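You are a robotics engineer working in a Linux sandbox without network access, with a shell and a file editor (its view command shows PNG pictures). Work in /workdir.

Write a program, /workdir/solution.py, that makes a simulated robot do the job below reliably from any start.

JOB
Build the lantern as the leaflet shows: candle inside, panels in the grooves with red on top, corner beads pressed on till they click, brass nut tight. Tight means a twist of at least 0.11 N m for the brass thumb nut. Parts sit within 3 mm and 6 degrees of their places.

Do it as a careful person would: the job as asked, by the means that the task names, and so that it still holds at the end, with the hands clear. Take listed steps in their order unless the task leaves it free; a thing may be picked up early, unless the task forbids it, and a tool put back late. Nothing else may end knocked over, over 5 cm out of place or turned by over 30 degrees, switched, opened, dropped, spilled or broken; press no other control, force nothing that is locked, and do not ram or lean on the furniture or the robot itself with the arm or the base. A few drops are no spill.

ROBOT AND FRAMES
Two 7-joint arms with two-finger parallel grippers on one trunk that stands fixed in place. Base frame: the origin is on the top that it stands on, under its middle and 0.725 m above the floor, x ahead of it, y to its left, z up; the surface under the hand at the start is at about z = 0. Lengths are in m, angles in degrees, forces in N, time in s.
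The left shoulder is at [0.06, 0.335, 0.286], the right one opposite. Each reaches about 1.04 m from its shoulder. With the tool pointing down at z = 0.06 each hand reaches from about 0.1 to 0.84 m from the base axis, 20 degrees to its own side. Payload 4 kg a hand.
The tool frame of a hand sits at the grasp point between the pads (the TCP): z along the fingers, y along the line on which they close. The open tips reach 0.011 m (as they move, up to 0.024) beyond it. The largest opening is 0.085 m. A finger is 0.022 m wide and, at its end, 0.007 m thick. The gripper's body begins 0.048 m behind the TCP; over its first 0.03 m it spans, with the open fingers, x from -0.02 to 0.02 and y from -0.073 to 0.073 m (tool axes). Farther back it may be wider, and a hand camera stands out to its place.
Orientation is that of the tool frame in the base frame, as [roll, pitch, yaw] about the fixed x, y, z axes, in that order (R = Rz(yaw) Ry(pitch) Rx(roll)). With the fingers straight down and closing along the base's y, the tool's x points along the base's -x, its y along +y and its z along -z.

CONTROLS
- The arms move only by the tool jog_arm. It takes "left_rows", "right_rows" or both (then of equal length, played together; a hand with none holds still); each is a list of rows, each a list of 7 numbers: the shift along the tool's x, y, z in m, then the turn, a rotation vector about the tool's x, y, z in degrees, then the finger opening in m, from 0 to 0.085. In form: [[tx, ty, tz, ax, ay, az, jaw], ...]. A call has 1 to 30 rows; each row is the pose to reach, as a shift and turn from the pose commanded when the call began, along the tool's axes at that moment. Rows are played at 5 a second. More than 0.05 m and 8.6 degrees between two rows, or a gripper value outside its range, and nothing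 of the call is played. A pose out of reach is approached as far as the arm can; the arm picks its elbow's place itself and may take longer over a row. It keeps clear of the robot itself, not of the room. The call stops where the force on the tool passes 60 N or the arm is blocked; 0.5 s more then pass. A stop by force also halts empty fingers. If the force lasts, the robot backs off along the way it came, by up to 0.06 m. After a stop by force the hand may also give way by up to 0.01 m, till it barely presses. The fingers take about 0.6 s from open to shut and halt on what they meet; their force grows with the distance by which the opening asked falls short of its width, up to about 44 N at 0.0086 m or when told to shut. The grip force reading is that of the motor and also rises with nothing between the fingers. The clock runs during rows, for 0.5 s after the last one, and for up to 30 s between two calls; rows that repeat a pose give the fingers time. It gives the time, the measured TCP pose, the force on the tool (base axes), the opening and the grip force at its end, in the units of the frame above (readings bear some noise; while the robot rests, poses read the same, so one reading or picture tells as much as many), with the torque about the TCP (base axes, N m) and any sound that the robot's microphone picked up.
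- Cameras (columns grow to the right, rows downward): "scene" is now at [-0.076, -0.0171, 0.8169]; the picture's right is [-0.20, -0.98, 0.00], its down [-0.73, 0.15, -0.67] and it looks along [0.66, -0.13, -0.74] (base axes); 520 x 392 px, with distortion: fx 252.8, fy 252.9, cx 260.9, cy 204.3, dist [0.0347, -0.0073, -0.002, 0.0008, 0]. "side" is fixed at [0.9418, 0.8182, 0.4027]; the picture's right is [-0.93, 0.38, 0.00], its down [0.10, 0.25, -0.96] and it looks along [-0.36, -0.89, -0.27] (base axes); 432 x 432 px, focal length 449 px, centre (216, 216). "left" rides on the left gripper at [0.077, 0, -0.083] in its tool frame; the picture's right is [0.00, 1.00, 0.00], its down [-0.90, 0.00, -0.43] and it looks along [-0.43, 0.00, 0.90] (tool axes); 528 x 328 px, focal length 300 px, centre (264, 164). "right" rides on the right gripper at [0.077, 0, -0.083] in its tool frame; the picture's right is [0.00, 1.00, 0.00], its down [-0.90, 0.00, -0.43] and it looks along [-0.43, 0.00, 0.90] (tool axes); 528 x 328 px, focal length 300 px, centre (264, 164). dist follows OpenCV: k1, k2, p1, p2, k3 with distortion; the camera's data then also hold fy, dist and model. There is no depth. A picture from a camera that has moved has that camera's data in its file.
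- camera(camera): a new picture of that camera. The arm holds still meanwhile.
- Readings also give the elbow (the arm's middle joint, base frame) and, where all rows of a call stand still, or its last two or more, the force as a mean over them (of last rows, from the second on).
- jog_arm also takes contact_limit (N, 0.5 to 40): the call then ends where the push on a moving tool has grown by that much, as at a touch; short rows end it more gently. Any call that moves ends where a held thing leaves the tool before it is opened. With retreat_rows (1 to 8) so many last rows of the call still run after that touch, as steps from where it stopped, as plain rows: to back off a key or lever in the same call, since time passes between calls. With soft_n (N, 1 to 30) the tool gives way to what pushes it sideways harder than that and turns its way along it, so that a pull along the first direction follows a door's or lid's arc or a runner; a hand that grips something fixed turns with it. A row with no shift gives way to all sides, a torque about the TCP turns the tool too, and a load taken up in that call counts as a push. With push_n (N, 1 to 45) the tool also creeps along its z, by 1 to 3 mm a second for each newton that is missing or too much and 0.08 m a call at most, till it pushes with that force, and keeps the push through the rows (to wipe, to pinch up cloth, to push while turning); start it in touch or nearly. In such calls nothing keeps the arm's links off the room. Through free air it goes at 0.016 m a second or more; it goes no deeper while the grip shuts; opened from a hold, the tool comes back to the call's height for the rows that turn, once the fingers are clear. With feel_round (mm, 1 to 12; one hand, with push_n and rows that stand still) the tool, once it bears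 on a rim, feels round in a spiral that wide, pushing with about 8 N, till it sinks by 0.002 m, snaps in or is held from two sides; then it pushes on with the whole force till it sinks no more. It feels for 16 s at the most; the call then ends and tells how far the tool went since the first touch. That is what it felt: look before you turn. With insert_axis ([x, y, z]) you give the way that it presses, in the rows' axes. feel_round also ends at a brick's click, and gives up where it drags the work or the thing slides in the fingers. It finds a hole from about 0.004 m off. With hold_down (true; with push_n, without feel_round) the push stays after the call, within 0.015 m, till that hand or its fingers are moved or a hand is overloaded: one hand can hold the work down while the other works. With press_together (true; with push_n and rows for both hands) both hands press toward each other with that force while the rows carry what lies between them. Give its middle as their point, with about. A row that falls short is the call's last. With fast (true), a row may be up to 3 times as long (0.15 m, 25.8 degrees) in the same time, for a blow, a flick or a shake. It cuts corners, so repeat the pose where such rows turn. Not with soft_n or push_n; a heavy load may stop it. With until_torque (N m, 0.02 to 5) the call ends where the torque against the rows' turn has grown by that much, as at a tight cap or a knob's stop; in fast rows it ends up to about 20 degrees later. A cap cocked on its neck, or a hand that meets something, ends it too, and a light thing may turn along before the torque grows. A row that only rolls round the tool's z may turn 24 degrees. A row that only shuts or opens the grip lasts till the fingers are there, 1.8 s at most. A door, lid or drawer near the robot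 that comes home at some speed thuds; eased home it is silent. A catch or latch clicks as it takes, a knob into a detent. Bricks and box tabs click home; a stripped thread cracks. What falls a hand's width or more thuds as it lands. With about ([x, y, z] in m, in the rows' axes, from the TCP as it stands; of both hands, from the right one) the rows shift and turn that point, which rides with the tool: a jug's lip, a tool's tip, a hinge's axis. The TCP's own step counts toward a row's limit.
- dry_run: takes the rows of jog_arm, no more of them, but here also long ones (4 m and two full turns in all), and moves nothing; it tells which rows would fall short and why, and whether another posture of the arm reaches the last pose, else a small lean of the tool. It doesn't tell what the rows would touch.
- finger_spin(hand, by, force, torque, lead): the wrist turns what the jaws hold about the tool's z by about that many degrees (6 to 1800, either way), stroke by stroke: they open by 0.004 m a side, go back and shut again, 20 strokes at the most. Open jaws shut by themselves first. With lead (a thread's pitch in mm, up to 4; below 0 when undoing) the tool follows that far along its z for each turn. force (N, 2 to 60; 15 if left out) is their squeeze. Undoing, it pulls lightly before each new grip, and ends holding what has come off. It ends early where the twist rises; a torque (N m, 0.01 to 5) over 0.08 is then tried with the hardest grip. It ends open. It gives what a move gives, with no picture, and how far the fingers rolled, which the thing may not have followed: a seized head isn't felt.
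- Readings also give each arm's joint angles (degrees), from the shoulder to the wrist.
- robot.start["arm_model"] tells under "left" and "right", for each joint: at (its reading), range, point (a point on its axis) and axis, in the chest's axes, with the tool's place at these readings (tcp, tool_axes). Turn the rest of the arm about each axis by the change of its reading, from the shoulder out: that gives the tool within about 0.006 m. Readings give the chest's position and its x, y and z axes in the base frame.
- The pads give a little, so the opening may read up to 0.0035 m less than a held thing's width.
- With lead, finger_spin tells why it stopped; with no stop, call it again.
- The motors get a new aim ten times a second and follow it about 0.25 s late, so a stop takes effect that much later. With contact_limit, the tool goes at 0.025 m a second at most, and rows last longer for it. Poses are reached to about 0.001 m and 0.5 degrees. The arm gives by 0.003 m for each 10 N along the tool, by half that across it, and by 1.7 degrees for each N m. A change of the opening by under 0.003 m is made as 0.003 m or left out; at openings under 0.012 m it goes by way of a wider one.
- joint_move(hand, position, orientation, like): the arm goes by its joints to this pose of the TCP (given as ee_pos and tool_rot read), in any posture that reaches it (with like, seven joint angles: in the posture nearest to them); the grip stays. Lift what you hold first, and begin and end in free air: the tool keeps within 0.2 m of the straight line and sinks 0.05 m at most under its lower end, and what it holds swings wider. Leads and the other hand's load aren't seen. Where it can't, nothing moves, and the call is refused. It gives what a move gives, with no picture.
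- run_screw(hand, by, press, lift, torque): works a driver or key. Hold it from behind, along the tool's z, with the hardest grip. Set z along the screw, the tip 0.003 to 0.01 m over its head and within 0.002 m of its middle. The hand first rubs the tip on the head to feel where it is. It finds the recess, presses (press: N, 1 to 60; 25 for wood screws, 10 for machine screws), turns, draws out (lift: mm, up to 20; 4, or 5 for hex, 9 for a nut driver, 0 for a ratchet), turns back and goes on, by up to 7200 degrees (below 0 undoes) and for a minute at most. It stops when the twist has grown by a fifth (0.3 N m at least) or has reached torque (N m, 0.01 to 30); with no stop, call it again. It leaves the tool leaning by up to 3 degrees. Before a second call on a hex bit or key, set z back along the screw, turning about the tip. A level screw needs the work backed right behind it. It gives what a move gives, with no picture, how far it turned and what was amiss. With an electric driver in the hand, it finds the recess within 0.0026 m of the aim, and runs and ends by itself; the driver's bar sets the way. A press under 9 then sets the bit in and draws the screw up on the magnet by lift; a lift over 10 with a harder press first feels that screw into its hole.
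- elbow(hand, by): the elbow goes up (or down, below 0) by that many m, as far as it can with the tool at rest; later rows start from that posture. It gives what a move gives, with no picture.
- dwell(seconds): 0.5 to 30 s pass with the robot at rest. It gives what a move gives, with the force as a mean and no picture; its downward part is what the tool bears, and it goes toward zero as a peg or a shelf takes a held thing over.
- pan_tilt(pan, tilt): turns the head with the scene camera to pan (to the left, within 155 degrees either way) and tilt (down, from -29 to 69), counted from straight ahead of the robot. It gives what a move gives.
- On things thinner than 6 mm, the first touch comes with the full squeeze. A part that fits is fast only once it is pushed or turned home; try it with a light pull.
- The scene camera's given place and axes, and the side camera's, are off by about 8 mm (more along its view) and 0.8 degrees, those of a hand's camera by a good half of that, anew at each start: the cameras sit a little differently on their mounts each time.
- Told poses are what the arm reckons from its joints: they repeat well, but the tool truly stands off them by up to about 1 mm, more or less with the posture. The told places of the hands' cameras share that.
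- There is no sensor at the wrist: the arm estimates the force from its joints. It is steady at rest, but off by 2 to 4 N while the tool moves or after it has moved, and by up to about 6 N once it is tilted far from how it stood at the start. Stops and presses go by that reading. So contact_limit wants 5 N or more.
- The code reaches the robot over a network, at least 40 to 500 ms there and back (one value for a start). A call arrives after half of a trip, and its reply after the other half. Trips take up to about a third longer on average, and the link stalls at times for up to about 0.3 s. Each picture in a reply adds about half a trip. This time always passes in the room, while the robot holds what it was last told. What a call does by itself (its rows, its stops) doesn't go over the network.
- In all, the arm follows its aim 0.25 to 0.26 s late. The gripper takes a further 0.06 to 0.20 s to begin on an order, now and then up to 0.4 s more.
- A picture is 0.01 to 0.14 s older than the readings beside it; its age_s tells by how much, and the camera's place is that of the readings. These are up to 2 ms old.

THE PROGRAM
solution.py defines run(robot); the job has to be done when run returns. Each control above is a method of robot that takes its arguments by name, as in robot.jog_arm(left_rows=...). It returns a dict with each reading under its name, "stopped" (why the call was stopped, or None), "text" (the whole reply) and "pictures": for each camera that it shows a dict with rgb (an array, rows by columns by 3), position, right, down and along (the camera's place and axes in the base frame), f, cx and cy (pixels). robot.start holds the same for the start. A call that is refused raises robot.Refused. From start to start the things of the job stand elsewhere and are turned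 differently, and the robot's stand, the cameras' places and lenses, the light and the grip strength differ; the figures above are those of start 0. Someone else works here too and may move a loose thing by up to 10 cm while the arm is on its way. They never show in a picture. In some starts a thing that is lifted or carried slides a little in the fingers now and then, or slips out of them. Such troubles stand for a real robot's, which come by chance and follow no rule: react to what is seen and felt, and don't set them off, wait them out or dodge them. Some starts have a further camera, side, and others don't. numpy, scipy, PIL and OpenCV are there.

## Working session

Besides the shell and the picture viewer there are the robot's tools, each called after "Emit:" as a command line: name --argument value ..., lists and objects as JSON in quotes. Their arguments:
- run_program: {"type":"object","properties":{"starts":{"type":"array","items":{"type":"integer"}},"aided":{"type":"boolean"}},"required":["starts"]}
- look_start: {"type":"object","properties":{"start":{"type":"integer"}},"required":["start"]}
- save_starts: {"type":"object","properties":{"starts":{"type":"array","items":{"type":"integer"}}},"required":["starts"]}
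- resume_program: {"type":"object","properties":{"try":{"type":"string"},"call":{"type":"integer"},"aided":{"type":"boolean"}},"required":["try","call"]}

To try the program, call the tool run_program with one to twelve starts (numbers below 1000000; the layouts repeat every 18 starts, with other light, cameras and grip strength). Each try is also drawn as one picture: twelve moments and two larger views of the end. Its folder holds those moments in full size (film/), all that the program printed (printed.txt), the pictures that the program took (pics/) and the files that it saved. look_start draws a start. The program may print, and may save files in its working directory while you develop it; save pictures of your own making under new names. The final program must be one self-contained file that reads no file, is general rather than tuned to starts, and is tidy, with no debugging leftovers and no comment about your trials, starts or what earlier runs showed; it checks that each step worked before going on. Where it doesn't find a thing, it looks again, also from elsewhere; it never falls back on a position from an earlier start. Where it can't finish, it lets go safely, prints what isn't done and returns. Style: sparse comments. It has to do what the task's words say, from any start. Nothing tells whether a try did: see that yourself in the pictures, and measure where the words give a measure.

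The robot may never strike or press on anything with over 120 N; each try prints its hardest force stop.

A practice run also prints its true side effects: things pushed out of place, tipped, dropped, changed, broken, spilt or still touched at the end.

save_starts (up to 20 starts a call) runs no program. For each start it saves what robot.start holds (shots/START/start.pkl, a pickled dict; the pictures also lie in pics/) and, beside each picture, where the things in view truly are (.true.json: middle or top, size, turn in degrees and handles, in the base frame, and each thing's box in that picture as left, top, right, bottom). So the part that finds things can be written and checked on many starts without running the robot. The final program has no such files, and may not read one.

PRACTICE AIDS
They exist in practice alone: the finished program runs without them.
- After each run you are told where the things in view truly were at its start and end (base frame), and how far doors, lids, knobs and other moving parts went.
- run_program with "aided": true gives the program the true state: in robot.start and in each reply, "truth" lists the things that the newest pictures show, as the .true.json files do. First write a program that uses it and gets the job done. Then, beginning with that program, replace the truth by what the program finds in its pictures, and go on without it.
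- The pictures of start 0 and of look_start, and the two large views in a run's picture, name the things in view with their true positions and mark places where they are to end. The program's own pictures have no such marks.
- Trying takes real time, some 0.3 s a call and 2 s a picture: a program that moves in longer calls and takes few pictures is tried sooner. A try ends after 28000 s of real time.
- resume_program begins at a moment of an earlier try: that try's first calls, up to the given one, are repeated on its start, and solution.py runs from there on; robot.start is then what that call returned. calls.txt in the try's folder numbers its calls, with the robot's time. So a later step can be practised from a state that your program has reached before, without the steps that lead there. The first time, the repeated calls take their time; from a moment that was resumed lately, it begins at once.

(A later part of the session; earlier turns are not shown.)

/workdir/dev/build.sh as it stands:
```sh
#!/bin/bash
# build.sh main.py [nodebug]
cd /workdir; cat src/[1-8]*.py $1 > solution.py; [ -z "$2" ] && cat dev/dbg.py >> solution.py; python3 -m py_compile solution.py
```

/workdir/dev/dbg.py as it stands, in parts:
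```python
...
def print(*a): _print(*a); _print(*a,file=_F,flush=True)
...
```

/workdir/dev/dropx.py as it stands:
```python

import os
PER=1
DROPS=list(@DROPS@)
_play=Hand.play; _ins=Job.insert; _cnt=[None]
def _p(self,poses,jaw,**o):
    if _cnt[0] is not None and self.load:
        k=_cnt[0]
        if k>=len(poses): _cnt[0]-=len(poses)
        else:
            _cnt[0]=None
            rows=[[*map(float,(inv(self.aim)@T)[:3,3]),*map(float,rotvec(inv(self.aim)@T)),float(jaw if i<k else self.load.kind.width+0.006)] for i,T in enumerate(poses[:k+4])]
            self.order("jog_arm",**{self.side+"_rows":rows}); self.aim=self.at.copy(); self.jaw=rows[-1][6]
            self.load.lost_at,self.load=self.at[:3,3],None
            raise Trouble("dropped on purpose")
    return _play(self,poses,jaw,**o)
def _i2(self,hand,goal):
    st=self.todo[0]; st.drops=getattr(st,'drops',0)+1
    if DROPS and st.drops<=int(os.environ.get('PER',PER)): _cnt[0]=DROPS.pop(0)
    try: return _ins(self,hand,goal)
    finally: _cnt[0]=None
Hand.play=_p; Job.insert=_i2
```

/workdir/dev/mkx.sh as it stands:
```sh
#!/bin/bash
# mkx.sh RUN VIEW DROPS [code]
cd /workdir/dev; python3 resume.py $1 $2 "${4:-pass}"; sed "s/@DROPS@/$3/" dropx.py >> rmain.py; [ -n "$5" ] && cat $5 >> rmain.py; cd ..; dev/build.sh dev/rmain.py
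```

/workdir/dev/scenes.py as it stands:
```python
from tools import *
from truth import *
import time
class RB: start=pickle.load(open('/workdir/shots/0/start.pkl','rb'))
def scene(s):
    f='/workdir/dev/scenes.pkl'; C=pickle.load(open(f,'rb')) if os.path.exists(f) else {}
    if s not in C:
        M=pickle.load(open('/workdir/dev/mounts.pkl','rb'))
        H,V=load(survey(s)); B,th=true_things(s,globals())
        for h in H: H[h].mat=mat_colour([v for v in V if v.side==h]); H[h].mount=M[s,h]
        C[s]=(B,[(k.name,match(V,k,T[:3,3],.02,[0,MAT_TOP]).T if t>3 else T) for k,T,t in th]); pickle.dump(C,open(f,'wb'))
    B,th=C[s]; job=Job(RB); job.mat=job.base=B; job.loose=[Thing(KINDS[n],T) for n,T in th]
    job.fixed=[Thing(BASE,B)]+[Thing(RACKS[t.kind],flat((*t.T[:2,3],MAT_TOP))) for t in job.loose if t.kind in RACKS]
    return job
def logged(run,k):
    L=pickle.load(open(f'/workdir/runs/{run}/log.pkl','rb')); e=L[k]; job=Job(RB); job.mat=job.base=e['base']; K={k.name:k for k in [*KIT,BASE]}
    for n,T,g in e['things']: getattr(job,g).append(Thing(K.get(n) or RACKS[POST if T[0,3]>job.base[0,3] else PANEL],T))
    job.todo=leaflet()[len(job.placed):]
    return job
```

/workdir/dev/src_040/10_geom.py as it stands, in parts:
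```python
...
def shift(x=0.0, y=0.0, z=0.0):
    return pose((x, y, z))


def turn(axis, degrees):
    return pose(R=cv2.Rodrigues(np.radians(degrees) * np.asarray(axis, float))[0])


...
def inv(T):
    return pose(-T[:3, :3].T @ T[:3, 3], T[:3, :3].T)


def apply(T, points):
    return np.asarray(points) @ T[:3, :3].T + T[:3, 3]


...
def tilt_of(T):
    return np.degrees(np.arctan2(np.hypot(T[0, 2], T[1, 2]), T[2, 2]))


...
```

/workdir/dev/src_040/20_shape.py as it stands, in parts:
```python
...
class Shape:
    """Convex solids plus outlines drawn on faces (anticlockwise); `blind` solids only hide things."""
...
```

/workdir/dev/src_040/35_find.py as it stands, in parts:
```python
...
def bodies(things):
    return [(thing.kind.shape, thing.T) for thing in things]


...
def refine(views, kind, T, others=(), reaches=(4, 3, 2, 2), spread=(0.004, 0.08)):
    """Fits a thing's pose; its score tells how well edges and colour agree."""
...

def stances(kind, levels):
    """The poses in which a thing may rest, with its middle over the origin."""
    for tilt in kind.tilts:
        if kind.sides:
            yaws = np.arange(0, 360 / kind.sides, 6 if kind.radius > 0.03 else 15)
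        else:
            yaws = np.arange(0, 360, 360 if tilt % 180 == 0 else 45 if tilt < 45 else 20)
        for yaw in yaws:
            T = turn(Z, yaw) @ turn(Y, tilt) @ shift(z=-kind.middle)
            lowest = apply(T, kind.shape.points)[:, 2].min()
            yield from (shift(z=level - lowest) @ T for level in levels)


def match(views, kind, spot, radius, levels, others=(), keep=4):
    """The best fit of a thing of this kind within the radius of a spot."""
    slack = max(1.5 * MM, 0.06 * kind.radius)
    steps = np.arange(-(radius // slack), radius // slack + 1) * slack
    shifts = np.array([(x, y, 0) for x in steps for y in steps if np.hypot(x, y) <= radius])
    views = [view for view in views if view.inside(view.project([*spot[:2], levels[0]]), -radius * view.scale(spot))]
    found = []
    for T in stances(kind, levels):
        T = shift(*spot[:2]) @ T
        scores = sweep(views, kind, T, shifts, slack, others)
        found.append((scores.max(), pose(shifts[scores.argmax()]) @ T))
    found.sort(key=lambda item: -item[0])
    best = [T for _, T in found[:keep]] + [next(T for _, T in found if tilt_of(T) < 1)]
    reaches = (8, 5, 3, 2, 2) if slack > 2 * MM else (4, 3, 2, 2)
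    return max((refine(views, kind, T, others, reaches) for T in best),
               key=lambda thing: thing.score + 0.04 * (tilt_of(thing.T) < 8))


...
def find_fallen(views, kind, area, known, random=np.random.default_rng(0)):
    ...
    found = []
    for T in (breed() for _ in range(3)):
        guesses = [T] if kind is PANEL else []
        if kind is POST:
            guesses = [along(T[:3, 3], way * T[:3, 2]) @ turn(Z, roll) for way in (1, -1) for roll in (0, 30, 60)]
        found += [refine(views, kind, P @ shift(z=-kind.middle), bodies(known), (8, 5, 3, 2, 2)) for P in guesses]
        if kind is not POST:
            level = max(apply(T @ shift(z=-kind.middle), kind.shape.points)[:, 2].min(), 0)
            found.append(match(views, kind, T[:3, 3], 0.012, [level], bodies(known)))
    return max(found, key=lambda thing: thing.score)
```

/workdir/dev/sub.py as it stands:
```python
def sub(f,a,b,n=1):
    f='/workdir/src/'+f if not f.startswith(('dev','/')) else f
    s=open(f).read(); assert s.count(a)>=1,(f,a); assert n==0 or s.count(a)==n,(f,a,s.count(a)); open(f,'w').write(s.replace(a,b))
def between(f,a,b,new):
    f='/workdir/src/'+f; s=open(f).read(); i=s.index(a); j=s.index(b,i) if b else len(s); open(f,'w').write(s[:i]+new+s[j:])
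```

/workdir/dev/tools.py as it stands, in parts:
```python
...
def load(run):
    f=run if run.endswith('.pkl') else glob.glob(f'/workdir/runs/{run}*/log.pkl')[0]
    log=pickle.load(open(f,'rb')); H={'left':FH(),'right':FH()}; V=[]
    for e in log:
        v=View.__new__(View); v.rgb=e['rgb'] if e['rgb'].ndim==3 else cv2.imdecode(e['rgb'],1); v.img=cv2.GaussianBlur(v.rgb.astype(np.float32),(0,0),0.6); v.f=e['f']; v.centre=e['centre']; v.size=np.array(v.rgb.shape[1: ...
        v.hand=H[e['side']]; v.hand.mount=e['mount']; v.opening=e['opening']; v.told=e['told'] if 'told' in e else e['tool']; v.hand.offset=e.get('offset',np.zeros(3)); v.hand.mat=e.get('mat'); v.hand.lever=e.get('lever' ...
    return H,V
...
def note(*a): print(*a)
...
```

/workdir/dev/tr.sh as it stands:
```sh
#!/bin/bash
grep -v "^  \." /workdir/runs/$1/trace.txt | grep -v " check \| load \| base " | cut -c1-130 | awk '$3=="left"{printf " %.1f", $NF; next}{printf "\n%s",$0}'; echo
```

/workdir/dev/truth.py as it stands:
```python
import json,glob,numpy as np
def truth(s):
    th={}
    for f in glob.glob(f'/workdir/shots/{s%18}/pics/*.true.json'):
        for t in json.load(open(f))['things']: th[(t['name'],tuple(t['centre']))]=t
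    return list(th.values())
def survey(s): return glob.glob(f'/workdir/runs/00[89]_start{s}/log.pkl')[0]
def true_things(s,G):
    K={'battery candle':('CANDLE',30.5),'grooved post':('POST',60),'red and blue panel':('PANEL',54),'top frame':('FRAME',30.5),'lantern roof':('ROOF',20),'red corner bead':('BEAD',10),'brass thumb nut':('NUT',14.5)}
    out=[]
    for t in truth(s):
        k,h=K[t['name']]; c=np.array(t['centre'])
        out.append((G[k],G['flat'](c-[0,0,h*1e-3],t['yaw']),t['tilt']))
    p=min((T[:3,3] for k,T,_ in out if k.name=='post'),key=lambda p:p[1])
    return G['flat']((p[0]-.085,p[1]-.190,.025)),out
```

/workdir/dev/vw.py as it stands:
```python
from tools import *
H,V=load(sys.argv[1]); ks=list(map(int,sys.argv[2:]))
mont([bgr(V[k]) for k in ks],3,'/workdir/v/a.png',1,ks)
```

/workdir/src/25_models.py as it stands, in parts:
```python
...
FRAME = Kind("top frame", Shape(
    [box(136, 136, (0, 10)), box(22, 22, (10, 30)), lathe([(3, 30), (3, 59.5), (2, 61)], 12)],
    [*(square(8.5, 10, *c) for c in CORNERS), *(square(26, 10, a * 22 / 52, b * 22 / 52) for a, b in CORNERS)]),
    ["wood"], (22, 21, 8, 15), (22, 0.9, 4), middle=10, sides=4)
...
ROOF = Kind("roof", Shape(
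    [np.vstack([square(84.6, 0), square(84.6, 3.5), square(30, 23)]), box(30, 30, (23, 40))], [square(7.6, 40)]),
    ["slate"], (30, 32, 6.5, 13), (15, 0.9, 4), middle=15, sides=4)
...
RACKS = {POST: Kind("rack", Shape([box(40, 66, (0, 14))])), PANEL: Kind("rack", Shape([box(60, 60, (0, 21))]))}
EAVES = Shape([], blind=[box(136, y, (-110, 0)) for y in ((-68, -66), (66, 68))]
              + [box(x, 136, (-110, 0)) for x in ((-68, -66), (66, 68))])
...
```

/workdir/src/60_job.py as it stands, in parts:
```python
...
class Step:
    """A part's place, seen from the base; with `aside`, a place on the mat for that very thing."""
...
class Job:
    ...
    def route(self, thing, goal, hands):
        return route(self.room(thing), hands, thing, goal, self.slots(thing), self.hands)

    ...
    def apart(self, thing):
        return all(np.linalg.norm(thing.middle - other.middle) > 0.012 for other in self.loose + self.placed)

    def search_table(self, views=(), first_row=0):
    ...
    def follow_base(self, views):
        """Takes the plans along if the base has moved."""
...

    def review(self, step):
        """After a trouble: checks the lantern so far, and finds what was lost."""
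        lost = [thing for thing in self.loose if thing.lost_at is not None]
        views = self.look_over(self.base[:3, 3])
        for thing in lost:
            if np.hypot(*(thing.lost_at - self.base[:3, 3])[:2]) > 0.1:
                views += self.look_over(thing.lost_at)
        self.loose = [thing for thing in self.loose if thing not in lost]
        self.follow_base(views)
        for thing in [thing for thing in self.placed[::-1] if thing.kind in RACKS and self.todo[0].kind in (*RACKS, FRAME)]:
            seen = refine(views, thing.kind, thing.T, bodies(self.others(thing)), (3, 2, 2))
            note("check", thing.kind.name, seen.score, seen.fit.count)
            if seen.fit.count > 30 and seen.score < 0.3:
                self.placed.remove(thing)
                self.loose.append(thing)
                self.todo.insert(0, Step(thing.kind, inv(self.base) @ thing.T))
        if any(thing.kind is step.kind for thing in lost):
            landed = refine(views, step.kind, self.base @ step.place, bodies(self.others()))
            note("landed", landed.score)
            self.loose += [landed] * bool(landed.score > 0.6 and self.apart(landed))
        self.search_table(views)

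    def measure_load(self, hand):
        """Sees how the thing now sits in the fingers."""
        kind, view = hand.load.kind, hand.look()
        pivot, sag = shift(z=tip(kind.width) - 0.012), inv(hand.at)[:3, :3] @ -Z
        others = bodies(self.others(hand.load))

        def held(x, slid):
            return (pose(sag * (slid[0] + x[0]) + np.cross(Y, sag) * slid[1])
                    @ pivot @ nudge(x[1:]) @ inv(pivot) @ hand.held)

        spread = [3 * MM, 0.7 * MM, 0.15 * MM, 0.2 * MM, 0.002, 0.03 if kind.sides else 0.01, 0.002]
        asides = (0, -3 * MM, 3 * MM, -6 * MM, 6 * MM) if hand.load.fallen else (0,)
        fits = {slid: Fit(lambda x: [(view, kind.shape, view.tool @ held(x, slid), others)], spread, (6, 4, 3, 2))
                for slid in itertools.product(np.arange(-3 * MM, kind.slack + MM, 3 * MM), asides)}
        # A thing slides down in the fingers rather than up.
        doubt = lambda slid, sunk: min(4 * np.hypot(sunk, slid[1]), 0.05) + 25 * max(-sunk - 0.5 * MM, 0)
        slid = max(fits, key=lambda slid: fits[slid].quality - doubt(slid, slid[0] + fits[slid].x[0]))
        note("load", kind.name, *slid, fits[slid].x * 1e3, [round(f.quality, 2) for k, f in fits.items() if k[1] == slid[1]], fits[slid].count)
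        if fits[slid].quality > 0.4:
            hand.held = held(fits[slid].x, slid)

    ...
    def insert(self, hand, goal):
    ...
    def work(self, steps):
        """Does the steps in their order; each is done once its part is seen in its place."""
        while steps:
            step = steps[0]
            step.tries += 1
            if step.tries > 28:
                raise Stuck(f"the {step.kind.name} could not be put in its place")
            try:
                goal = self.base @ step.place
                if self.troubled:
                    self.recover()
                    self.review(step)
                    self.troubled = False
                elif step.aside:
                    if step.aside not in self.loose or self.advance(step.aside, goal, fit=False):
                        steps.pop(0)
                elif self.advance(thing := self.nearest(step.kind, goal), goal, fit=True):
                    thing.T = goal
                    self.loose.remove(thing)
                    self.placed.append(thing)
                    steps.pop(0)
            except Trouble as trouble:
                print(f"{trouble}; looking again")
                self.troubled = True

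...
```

Emit:
resume_program --try "040_start93" --call 334

```text
start 93: the program ran to its end; ended at 870 s after 126 calls; force stops 0; side effects: none; picture: runs/045_start93/film.png
truly, at the start (base frame, m): battery candle middle [0.573, 0.153, 0.04], turned 142.0 degrees; grooved post middle [0.585, 0.205, 0.083], turned 90.0 degrees; grooved post middle [0.585, 0.265, 0.083], turned 90.0 degrees; grooved post middle [0.585, 0.325, 0.083], turned 90.0 degrees; grooved post middle [0.585, 0.385, 0.083], turned 90.0 degrees; red and blue panel middle [0.445, 0.214, 0.063], turned 180.0 degrees; red and blue panel middle [0.445, 0.27, 0.063], turned 180.0 degrees; red and blue panel middle [0.445, 0.326, 0.063], turned 180.0 degrees; red and blue panel middle [0.445, 0.382, 0.063], turned 180.0 degrees; top frame middle [0.436, -0.146, 0.04], turned 5.0 degrees; lantern roof middle [0.424, -0.334, 0.029], turned -134.0 degrees; red corner bead middle [0.563, -0.085, 0.019], turned -114.0 degrees; red corner bead middle [0.623, -0.017, 0.019], turned -48.0 degrees; red corner bead middle [0.63, -0.307, 0.019], turned 108.0 degrees; red corner bead middle [0.617, -0.392, 0.019], turned -10.0 degrees; brass thumb nut middle [0.52, -0.383, 0.024], turned 71.0 degrees
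truly, at the end (base frame, m): battery candle middle [0.5, 0.015, 0.056], turned 157.0 degrees; grooved post middle [0.552, 0.07, 0.085], turned 180.0 degrees; grooved post middle [0.552, -0.037, 0.085], turned -180.0 degrees; grooved post middle [0.448, -0.037, 0.085], turned -179.0 degrees; grooved post middle [0.448, 0.07, 0.085], turned 90.0 degrees; red and blue panel middle [0.5, -0.037, 0.079], turned 180.0 degrees; red and blue panel middle [0.552, 0.014, 0.079], turned 90.0 degrees; red and blue panel middle [0.448, 0.015, 0.079], turned 90.0 degrees; red and blue panel middle [0.501, 0.07, 0.079], turned -180.0 degrees; top frame middle [0.502, 0.004, 0.178], turned 0.0 degrees; lantern roof middle [0.424, -0.334, 0.029], turned -134.0 degrees; red corner bead middle [0.563, -0.085, 0.019], turned -114.0 degrees; red corner bead middle [0.623, -0.017, 0.019], turned -48.0 degrees; red corner bead middle [0.63, -0.307, 0.019], turned 108.0 degrees; red corner bead middle [0.617, -0.392, 0.019], turned -10.0 degrees; brass thumb nut middle [0.52, -0.383, 0.024], turned 71.0 degrees
dropped on purpose; looking again
the post does not sit right; looking again
no grasp reaches the post; looking again
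there is no clear view of the post; looking again
there is no clear view of the post; looking again
there is no clear view of the post; looking again
there is no clear view of the post; looking again
the post could not be put in its place
not done: post, post, post, panel, panel, panel, panel, top frame, bead, bead, bead, bead, roof, nut
```

```bash
cd /workdir; r=$(ls runs | tail -1); echo $r; dev/tr.sh $r | head -90
```

```text
045_start93

#5 v1 seen top frame 0.78 [ 522.4 -193.    19.2] 0.076 [0.78, 0.8]
#7 v2 seen top frame 0.79 [ 522.4 -192.9   19.3] 0.075 [0.77, 0.8, 0.83]
#10 v2 move top frame right True True 0.0
dropped on purpose; looking again
#21 v5 landed 0.278
#21 v5 fallen top frame 0.309 [501.5 -11.8 156.1] 1.774
#21 v5 fallen top frame 0.521 [501.9   0.2 165.6] 6.271
#34 v11 fallen top frame 0.255 [494.6   2.3 101.3] 4.303
#34 v11 fallen top frame 0.363 [502.1   1.7 176.3] 1.124
#47 v17 fallen top frame 0.261 [496.8  -3.2 118.9] 6.444
#47 v17 fallen top frame 0.332 [504.7   3.4 164.8] 4.971
#60 v23 fallen top frame 0.754 [501.8  -0.2 159.2] 13.689
#65 v25 seen post 0.8 [551.8  69.9  81.1] 2.78 [0.82, 0.82]
the post does not sit right; looking again
#79 v30 seen post 0.77 [551.8  69.9  81.1] 2.783 [0.79, 0.8]
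no grasp reaches the post; looking again
there is no clear view of the post; looking again
there is no clear view of the post; looking again
there is no clear view of the post; looking again
there is no clear view of the post; looking again
the post could not be put in its place
not done: post, post, post, panel, panel, panel, panel, top frame, bead, bead, bead, bead, roof, nut
```

```bash
cd /workdir; grep " check \| base " runs/045_start93/trace.txt | head -10 | cut -c1-100; cd dev; python3 vw.py 045_start93 3 4 5 22 24 25
```

```text
#21 v5 base 0.263 515 [ 2.7 -6.3] 3.693
#21 v5 check panel 0.07 212
#21 v5 check panel 0.048 139
#21 v5 check panel 0.039 128
#21 v5 check panel 0.083 189
#21 v5 check post 0.403 108
#21 v5 check post 0.039 104
#21 v5 check post 0.093 188
#21 v5 check post 0.293 177
#74 v28 base 0.838 56 [-0.1 -0.7] 0.368
```

View /workdir/v/a.png

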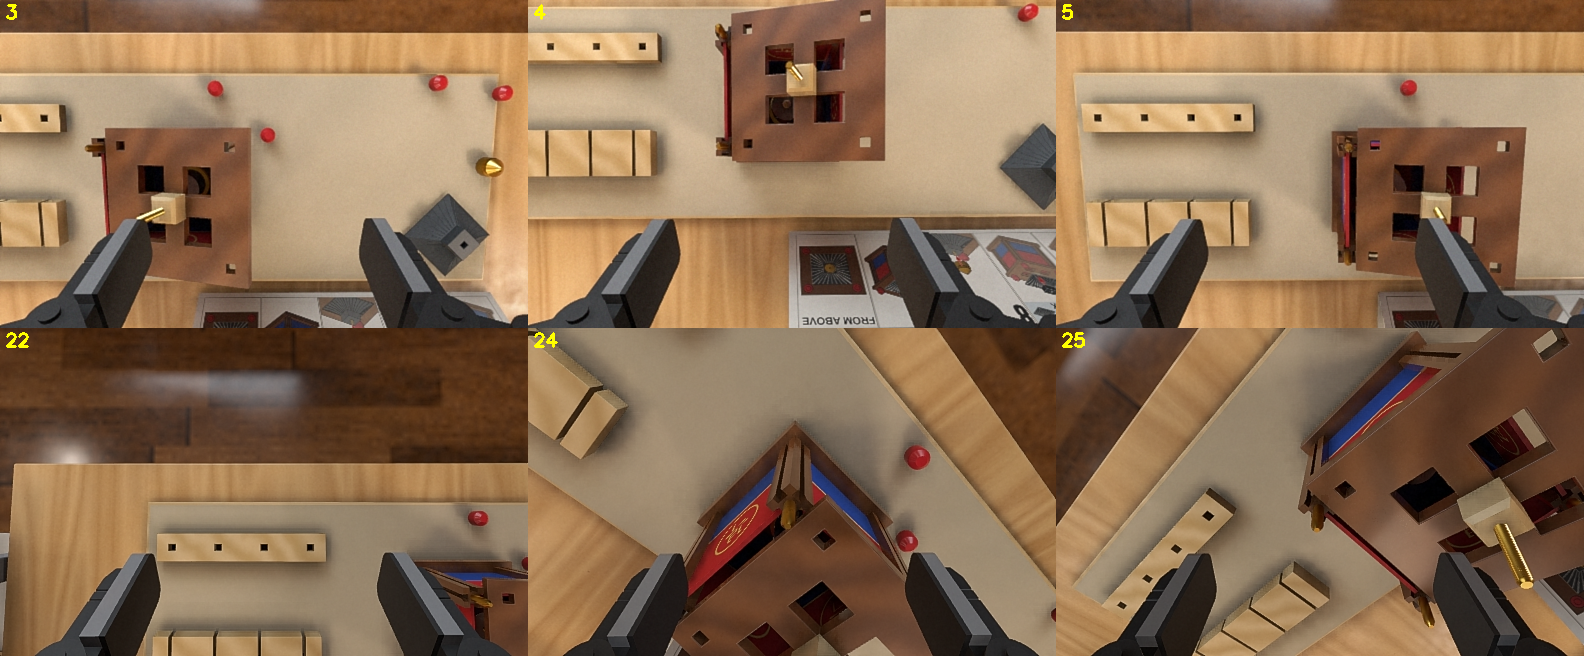

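```bash
cd /workdir/dev; python3 - <<'E'
from sub import *
between('35_find.py','def stances(','def match(','''def stances(kind, levels, leans):
    """The poses in which a thing may rest, with its middle over the origin."""
    turns = [turn(Z, way) @ turn(Y, lean) @ turn(Z, spin - way)
             for lean, way, spin in itertools.product(leans, range(0, 360, 45), range(0, 90, 10))]
    for tilt in kind.tilts:
        if kind.sides:
            yaws = np.arange(0, 360 / kind.sides, 6 if kind.radius > 0.03 else 15)
        else:
            yaws = np.arange(0, 360, 360 if tilt % 180 == 0 else 45 if tilt < 45 else 20)
        turns += [turn(Z, yaw) @ turn(Y, tilt) for yaw in yaws]
    for T in (R @ shift(z=-kind.middle) for R in turns):
        lowest = apply(T, kind.shape.points)[:, 2].min()
        yield from (shift(z=level - lowest) @ T for level in levels)


''')
sub('35_find.py','def match(views, kind, spot, radius, levels, others=(), keep=4):','def match(views, kind, spot, radius, levels, others=(), leans=()):')
sub('35_find.py','stances(kind, levels):\n        T','stances(kind, levels, leans):\n        T')
sub('35_find.py','found[:keep]]','found[:4 + 2 * len(leans)]]')
sub('35_find.py','''            found.append(match(views, kind, T[:3, 3], 0.012, [level], bodies(known)))
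''','''            found.append(match(views, kind, T[:3, 3], 0.012, [level], bodies(known), LEANS.get(kind, ())))
''')
sub('25_models.py','''EAVES = Shape(''','''LEANS = {FRAME: (12, 24), ROOF: (15, 30)}
EAVES = Shape(''')
between('60_job.py','''        self.follow_base(views)
        for thing in [thing for thing in self.placed[::-1]''','    def measure_load(','''        self.follow_base(views)
        if any(thing.kind is step.kind for thing in lost):
            kind, goal, others = step.kind, self.base @ step.place, bodies(self.others())
            landed = refine(views, kind, goal, others)
            if landed.score < 0.6 and kind in LEANS:
                landed = match(views, kind, goal[:3, 3], 0.07, goal[2, 3] + np.array([-0.01, 0, 0.01, 0.022]), others, LEANS[kind])
            note("landed", landed.score, landed.middle * 1e3, tilt_of(landed.T))
            self.loose += [landed] * bool(landed.score > 0.6 and self.apart(landed))
        self.search_table(views)
        for thing in [thing for thing in self.placed[::-1] if thing.kind in RACKS and step.kind in (*RACKS, FRAME)]:
            seen = refine(views, thing.kind, thing.T, bodies(self.others(thing)), (3, 2, 2))
            note("check", thing.kind.name, seen.score, seen.fit.count)
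            if seen.fit.count > 30 and seen.score < 0.3:
                self.placed.remove(thing)
                self.loose.append(thing)
                self.todo.insert(0, Step(thing.kind, inv(self.base) @ thing.T))

''')
E
cat > p7.py <<'E'
from scenes import *
job=logged('045_start93',5); H,V=load('045_start93'); views=V[3:6]
job.loose=[t for t in job.loose if t.kind is not FRAME]; goal=job.base@job.todo[0].place; others=bodies(job.others()); t0=time.time()
l=match(views,FRAME,goal[:3,3],.07,goal[2,3]+np.array([-.01,0,.01,.022]),others,LEANS[FRAME]); print(l.score,l.middle*1e3,tilt_of(l.T),time.time()-t0)
job.loose.append(l)
for t in job.placed:
    s=refine(views,t.kind,t.T,bodies(job.others(t)),(3,2,2)); print(t.kind.name,round(s.score,2),s.fit.count)
p=job.route(l,goal,job.hands); print(p.cost,p.final)
E
python3 p7.py
```

```text
0.8000348845150956 [502.25  -0.26 158.62] 14.033811280630143 11.573895454406738
candle 0.0 0
post 0.54 85
post 0.0 0
post 0.0 0
post 0.48 67
panel 0.0 0
panel 0.0 0
panel 0.0 0
panel 0.59 25
0.011361186631898407 True
```

```bash
cd /workdir/dev; ./mkx.sh 040_start93 78 "[8,6,12,11,16,13,13]"; sed -i 's/step.tries > 28/step.tries > 12/' ../solution.py
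```

```text
view 78 is call 334 -> resume at call 333
```

Emit:
resume_program --try "040_start93" --call 334

```text
start 93: the program ran to its end; ended at 1432 s after 410 calls; force stops 0; side effects: lantern bead0 on the floor; picture: runs/046_start93/film.png
truly, at the start (base frame, m): battery candle middle [0.573, 0.153, 0.04], turned 142.0 degrees; grooved post middle [0.585, 0.205, 0.083], turned 90.0 degrees; grooved post middle [0.585, 0.265, 0.083], turned 90.0 degrees; grooved post middle [0.585, 0.325, 0.083], turned 90.0 degrees; grooved post middle [0.585, 0.385, 0.083], turned 90.0 degrees; red and blue panel middle [0.445, 0.214, 0.063], turned 180.0 degrees; red and blue panel middle [0.445, 0.27, 0.063], turned 180.0 degrees; red and blue panel middle [0.445, 0.326, 0.063], turned 180.0 degrees; red and blue panel middle [0.445, 0.382, 0.063], turned 180.0 degrees; top frame middle [0.436, -0.146, 0.04], turned 5.0 degrees; lantern roof middle [0.424, -0.334, 0.029], turned -134.0 degrees; red corner bead middle [0.563, -0.085, 0.019], turned -114.0 degrees; red corner bead middle [0.623, -0.017, 0.019], turned -48.0 degrees; red corner bead middle [0.63, -0.307, 0.019], turned 108.0 degrees; red corner bead middle [0.617, -0.392, 0.019], turned -10.0 degrees; brass thumb nut middle [0.52, -0.383, 0.024], turned 71.0 degrees
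truly, at the end (base frame, m): battery candle middle [0.5, 0.015, 0.056], turned 157.0 degrees; grooved post middle [0.552, 0.067, 0.085], turned 180.0 degrees; grooved post middle [0.552, -0.037, 0.085], turned 180.0 degrees; grooved post middle [0.448, -0.037, 0.085], turned -179.0 degrees; grooved post middle [0.448, 0.067, 0.085], turned 90.0 degrees; red and blue panel middle [0.5, -0.038, 0.079], turned 180.0 degrees; red and blue panel middle [0.552, 0.014, 0.079], turned 90.0 degrees; red and blue panel middle [0.448, 0.015, 0.079], turned 90.0 degrees; red and blue panel middle [0.501, 0.067, 0.079], turned -180.0 degrees; top frame middle [0.499, 0.015, 0.166], turned 0.0 degrees; lantern roof middle [0.424, -0.334, 0.029], turned -134.0 degrees; red corner bead middle [1.056, -0.199, -0.715], turned -112.0 degrees; red corner bead middle [0.552, 0.067, 0.155], turned -11.0 degrees; red corner bead middle [0.552, -0.037, 0.155], turned 138.0 degrees; red corner bead middle [0.448, -0.037, 0.155], turned 8.0 degrees; brass thumb nut middle [0.52, -0.383, 0.024], turned 71.0 degrees
truly, parts that move: ginger sweet carton back flap turns from 0 (shut) to 108 (open) degrees: 106 at the start, 106 to 106 on the way, 106 at the end
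dropped on purpose; looking again
dropped on purpose; looking again
dropped on purpose; looking again
the bead is not where it was; looking again
dropped on purpose; looking again
no bead was found
not done: bead, roof, nut
```

```bash
cd /workdir; r=$(ls runs | tail -1); echo $r; dev/tr.sh $r | grep -v " seen " | head -90
```

```text
046_start93

#10 v2 move top frame right True True 0.0
dropped on purpose; looking again
#21 v5 landed 0.829 [503.6   0.3 159. ] 14.153
#34 v8 move top frame left True True 0.0 0.6
#46 v11 placed top frame [-0.   0.2  0.7] [-0.   0.1  0.7] 0.158
#56 v14 move bead left True True 2.3
dropped on purpose; looking again
#67 v17 landed 0.002 [551.3  66.7 154.7] 0.029
#67 v17 fallen bead 0.0 [502.5  17.3  69.9] 0.0
#79 v20 move bead left True True 4.6 2.5
#95 v21 pressed 1 -0.204 [-0.5  0.9 16.8]
#107 v24 move bead right True True 2.3
dropped on purpose; looking again
#118 v27 landed 0.001 [551.5 -35.3 154.3] 0.03
#118 v27 fallen bead 0.043 [467.7  -2.5 194.2] 0.072
#118 v27 fallen bead 0.099 [469.9  -2.8 196.8] 90.015
#131 v33 fallen bead 0.117 [524.1  37.  144. ] 89.668
#131 v33 fallen bead 0.124 [521.2  41.3 150.5] 133.894
#144 v39 fallen bead 0.136 [526.8  38.8 157.1] 88.699
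#144 v39 fallen bead 0.134 [526.8  38.9 157.2] 88.766
the bead is not where it was; looking again
#168 v47 landed 0.002 [551.  -37.9 154.1] 0.143
#168 v47 fallen bead 0.113 [512.9   1.9 136.7] 133.563
#168 v47 fallen bead 0.133 [513.4   1.9 136.9] 133.77
#181 v53 fallen bead 0.366 [529.4  35.5 136.6] 133.821
#181 v53 fallen bead 0.408 [530.1  40.7 136.4] 134.077
#194 v59 fallen bead 0.12 [526.3  39.  155.5] 89.226
#194 v59 fallen bead 0.188 [524.8  41.2 145.1] 89.423
#207 v65 fallen bead 0.224 [524.8  40.3 146.7] 89.366
#207 v65 fallen bead 0.135 [527.7  40.  142.2] 89.754
#220 v71 fallen bead 0.281 [524.7  40.2 145.4] 89.207
#220 v71 fallen bead 0.256 [525.6  40.5 151.4] 87.32
#232 v74 move bead right True True 0.9 1.9
#250 v75 pressed 1 0.891 [-1.1 -0.7 15.4]
#263 v78 move bead right True True 0.9
dropped on purpose; looking again
#274 v81 landed 0.001 [447.9 -38.8 155.3] 0.136
#274 v81 fallen bead 0.082 [469.2  -2.1 198.7] 133.649
#274 v81 fallen bead 0.087 [473.1  -4.9 171.8] 133.941
#287 v87 fallen bead 0.103 [524.5  41.4 159.5] 133.228
#287 v87 fallen bead 0.105 [524.5  41.3 159.3] 133.301
#300 v93 fallen bead 0.183 [525.1  39.9 147.6] 89.152
#300 v93 fallen bead 0.185 [524.9  40.2 146.4] 89.415
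#313 v99 fallen bead 0.206 [524.2  39.4 143.9] 89.609
#313 v99 fallen bead 0.302 [518.8  34.5 142.3] 135.023
#326 v105 fallen bead 0.197 [526.3  40.3 155.7] 88.959
#326 v105 fallen bead 0.256 [524.8  40.2 145.8] 89.194
#340 v108 move bead left True True 1.5 1.4
#354 v109 pressed 1 0.096 [-1.2  1.9 16. ]
no bead was found
not done: bead, roof, nut
```

```bash
cd /workdir/dev; python3 - <<'E'
from sub import *
between('60_job.py','''        if any(thing.kind is step.kind for thing in lost):
            kind, goal''','''        self.search_table(views)
        for thing in [thing for thing in self.placed[::-1]''','''        if any(thing.kind is step.kind for thing in lost):
            self.search_lantern(views, step.kind, self.base @ step.place)
''')
sub('60_job.py','''    def review(self, step):''','''    def search_lantern(self, views, kind, goal):
        """Looks for a lost part in its place and on top of the lantern."""
        others, top = bodies(self.others()), apply(self.base, 0.12 * Z)
        landed = refine(views, kind, goal, others)
        if landed.score < 0.6 and goal[2, 3] > 0.1:
            levels = goal[2, 3] + np.array([-0.01, 0, 0.01, 0.022]) if kind in LEANS else top[2:]
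            landed = match(views, kind, top, 0.07, levels, others, LEANS.get(kind, ()))
        note("landed", landed.score, landed.middle * 1e3, tilt_of(landed.T))
        if landed.score > 0.6 and self.apart(landed):
            self.loose.append(landed)

    def review(self, step):''')
E
./mkx.sh 040_start93 100 "[13,11,13,14]"; sed -i 's/step.tries > 28/step.tries > 14/; s/^PER=1/PER=2/' ../solution.py
```

```text
view 100 is call 475 -> resume at call 474
```

Emit:
resume_program --try "040_start93" --call 475

```text
start 93: the program ran to its end; ended at 1182 s after 127 calls; force stops 0; side effects: none; picture: runs/047_start93/film.png
truly, at the start (base frame, m): battery candle middle [0.573, 0.153, 0.04], turned 142.0 degrees; grooved post middle [0.585, 0.205, 0.083], turned 90.0 degrees; grooved post middle [0.585, 0.265, 0.083], turned 90.0 degrees; grooved post middle [0.585, 0.325, 0.083], turned 90.0 degrees; grooved post middle [0.585, 0.385, 0.083], turned 90.0 degrees; red and blue panel middle [0.445, 0.214, 0.063], turned 180.0 degrees; red and blue panel middle [0.445, 0.27, 0.063], turned 180.0 degrees; red and blue panel middle [0.445, 0.326, 0.063], turned 180.0 degrees; red and blue panel middle [0.445, 0.382, 0.063], turned 180.0 degrees; top frame middle [0.436, -0.146, 0.04], turned 5.0 degrees; lantern roof middle [0.424, -0.334, 0.029], turned -134.0 degrees; red corner bead middle [0.563, -0.085, 0.019], turned -114.0 degrees; red corner bead middle [0.623, -0.017, 0.019], turned -48.0 degrees; red corner bead middle [0.63, -0.307, 0.019], turned 108.0 degrees; red corner bead middle [0.617, -0.392, 0.019], turned -10.0 degrees; brass thumb nut middle [0.52, -0.383, 0.024], turned 71.0 degrees
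truly, at the end (base frame, m): battery candle middle [0.5, 0.015, 0.056], turned 157.0 degrees; grooved post middle [0.552, 0.067, 0.085], turned 179.0 degrees; grooved post middle [0.552, -0.037, 0.085], turned -180.0 degrees; grooved post middle [0.448, -0.037, 0.085], turned -179.0 degrees; grooved post middle [0.448, 0.067, 0.085], turned 90.0 degrees; red and blue panel middle [0.5, -0.037, 0.079], turned 180.0 degrees; red and blue panel middle [0.552, 0.014, 0.079], turned 90.0 degrees; red and blue panel middle [0.448, 0.015, 0.079], turned 90.0 degrees; red and blue panel middle [0.501, 0.067, 0.079], turned -180.0 degrees; top frame middle [0.499, 0.015, 0.166], turned 0.0 degrees; lantern roof middle [0.497, -0.013, 0.191], turned -93.0 degrees; red corner bead middle [0.552, -0.037, 0.155], turned -84.0 degrees; red corner bead middle [0.552, 0.067, 0.155], turned -63.0 degrees; red corner bead middle [0.448, -0.037, 0.155], turned 152.0 degrees; red corner bead middle [0.448, 0.067, 0.155], turned 27.0 degrees; brass thumb nut middle [0.52, -0.383, 0.024], turned 71.0 degrees
truly, parts that move: ginger sweet carton back flap turns from 0 (shut) to 108 (open) degrees: 106 at the start, 106 to 106 on the way, 106 at the end
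dropped on purpose; looking again
no roof was found
not done: roof, nut
```

```bash
cd /workdir; r=$(ls runs | tail -1); echo $r; dev/tr.sh $r | head -70
```

```text
047_start93

#5 v1 seen roof 0.78 [ 424.2 -334.    25.4] 0.121 [0.76, 0.82]
#7 v2 seen roof 0.76 [ 424.3 -334.1   25.3] 0.169 [0.76, 0.81, 0.73]
#11 v2 move roof right True True 0.0
dropped on purpose; looking again
#22 v5 landed 0.327 [494.2 -15.6 172.2] 18.983
#22 v5 fallen roof 0.28 [500.8   5.1 198.1] 17.091
#22 v5 fallen roof 0.284 [499.5   5.7 197.2] 15.838
#35 v11 fallen roof 0.228 [496.    7.5 174. ] 4.05
#35 v11 fallen roof 0.259 [498.   6. 184.] 2.133
#48 v17 fallen roof 0.236 [502.7   3.7 195.3] 18.019
#48 v17 fallen roof 0.276 [500.5  14.2 191.8] 17.01
#61 v23 fallen roof 0.275 [497.3 -10.3 186. ] 34.723
#61 v23 fallen roof 0.242 [503.1  -4.4 229.2] 32.155
#74 v29 fallen roof 0.157 [530.    2.9 178.5] 3.557
#74 v29 fallen roof 0.159 [529.1  -0.7 173.2] 4.039
no roof was found
not done: roof, nut
```

```bash
cd /workdir/dev; python3 vw.py 047_start93 3 4 5
```

```text
(no output)
```

View /workdir/v/a.png

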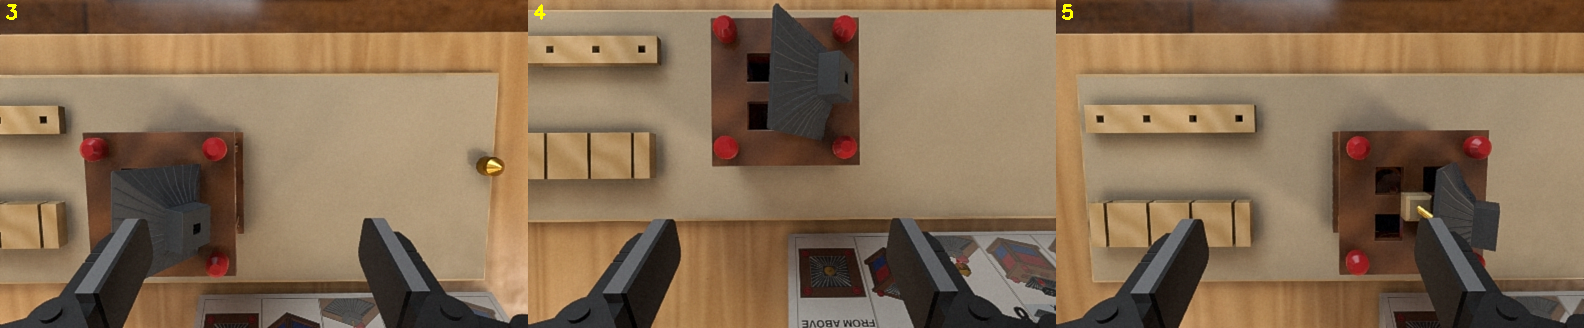

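```bash
cd /workdir; wc -l src/*; cat dev/p7.py; cat dev/build.sh; cat dev/mkx.sh; cat dev/scenes.py
```

```text
   87 src/10_geom.py
   70 src/20_shape.py
   97 src/25_models.py
  154 src/30_view.py
  225 src/35_find.py
  168 src/40_hand.py
  238 src/50_plan.py
  675 src/60_job.py
 1714 total
from scenes import *
job=logged('045_start93',5); H,V=load('045_start93'); views=V[3:6]
job.loose=[t for t in job.loose if t.kind is not FRAME]; goal=job.base@job.todo[0].place; others=bodies(job.others()); t0=time.time()
l=match(views,FRAME,goal[:3,3],.07,goal[2,3]+np.array([-.01,0,.01,.022]),others,LEANS[FRAME]); print(l.score,l.middle*1e3,tilt_of(l.T),time.time()-t0)
job.loose.append(l)
for t in job.placed:
    s=refine(views,t.kind,t.T,bodies(job.others(t)),(3,2,2)); print(t.kind.name,round(s.score,2),s.fit.count)
p=job.route(l,goal,job.hands); print(p.cost,p.final)
#!/bin/bash
# build.sh main.py [nodebug]
cd /workdir; cat src/[1-8]*.py $1 > solution.py; [ -z "$2" ] && cat dev/dbg.py >> solution.py; python3 -m py_compile solution.py
#!/bin/bash
# mkx.sh RUN VIEW DROPS [code]
cd /workdir/dev; python3 resume.py $1 $2 "${4:-pass}"; sed "s/@DROPS@/$3/" dropx.py >> rmain.py; [ -n "$5" ] && cat $5 >> rmain.py; cd ..; dev/build.sh dev/rmain.py
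from tools import *
from truth import *
import time
class RB: start=pickle.load(open('/workdir/shots/0/start.pkl','rb'))
def scene(s):
    f='/workdir/dev/scenes.pkl'; C=pickle.load(open(f,'rb')) if os.path.exists(f) else {}
    if s not in C:
        M=pickle.load(open('/workdir/dev/mounts.pkl','rb'))
        H,V=load(survey(s)); B,th=true_things(s,globals())
        for h in H: H[h].mat=mat_colour([v for v in V if v.side==h]); H[h].mount=M[s,h]
        C[s]=(B,[(k.name,match(V,k,T[:3,3],.02,[0,MAT_TOP]).T if t>3 else T) for k,T,t in th]); pickle.dump(C,open(f,'wb'))
    B,th=C[s]; job=Job(RB); job.mat=job.base=B; job.loose=[Thing(KINDS[n],T) for n,T in th]
    job.fixed=[Thing(BASE,B)]+[Thing(RACKS[t.kind],flat((*t.T[:2,3],MAT_TOP))) for t in job.loose if t.kind in RACKS]
    return job
def logged(run,k):
    L=pickle.load(open(f'/workdir/runs/{run}/log.pkl','rb')); e=L[k]; job=Job(RB); job.mat=job.base=e['base']; K={k.name:k for k in [*KIT,BASE]}
    for n,T,g in e['things']: getattr(job,g).append(Thing(K.get(n) or RACKS[POST if T[0,3]>job.base[0,3] else PANEL],T))
    job.todo=leaflet()[len(job.placed):]
    return job
```

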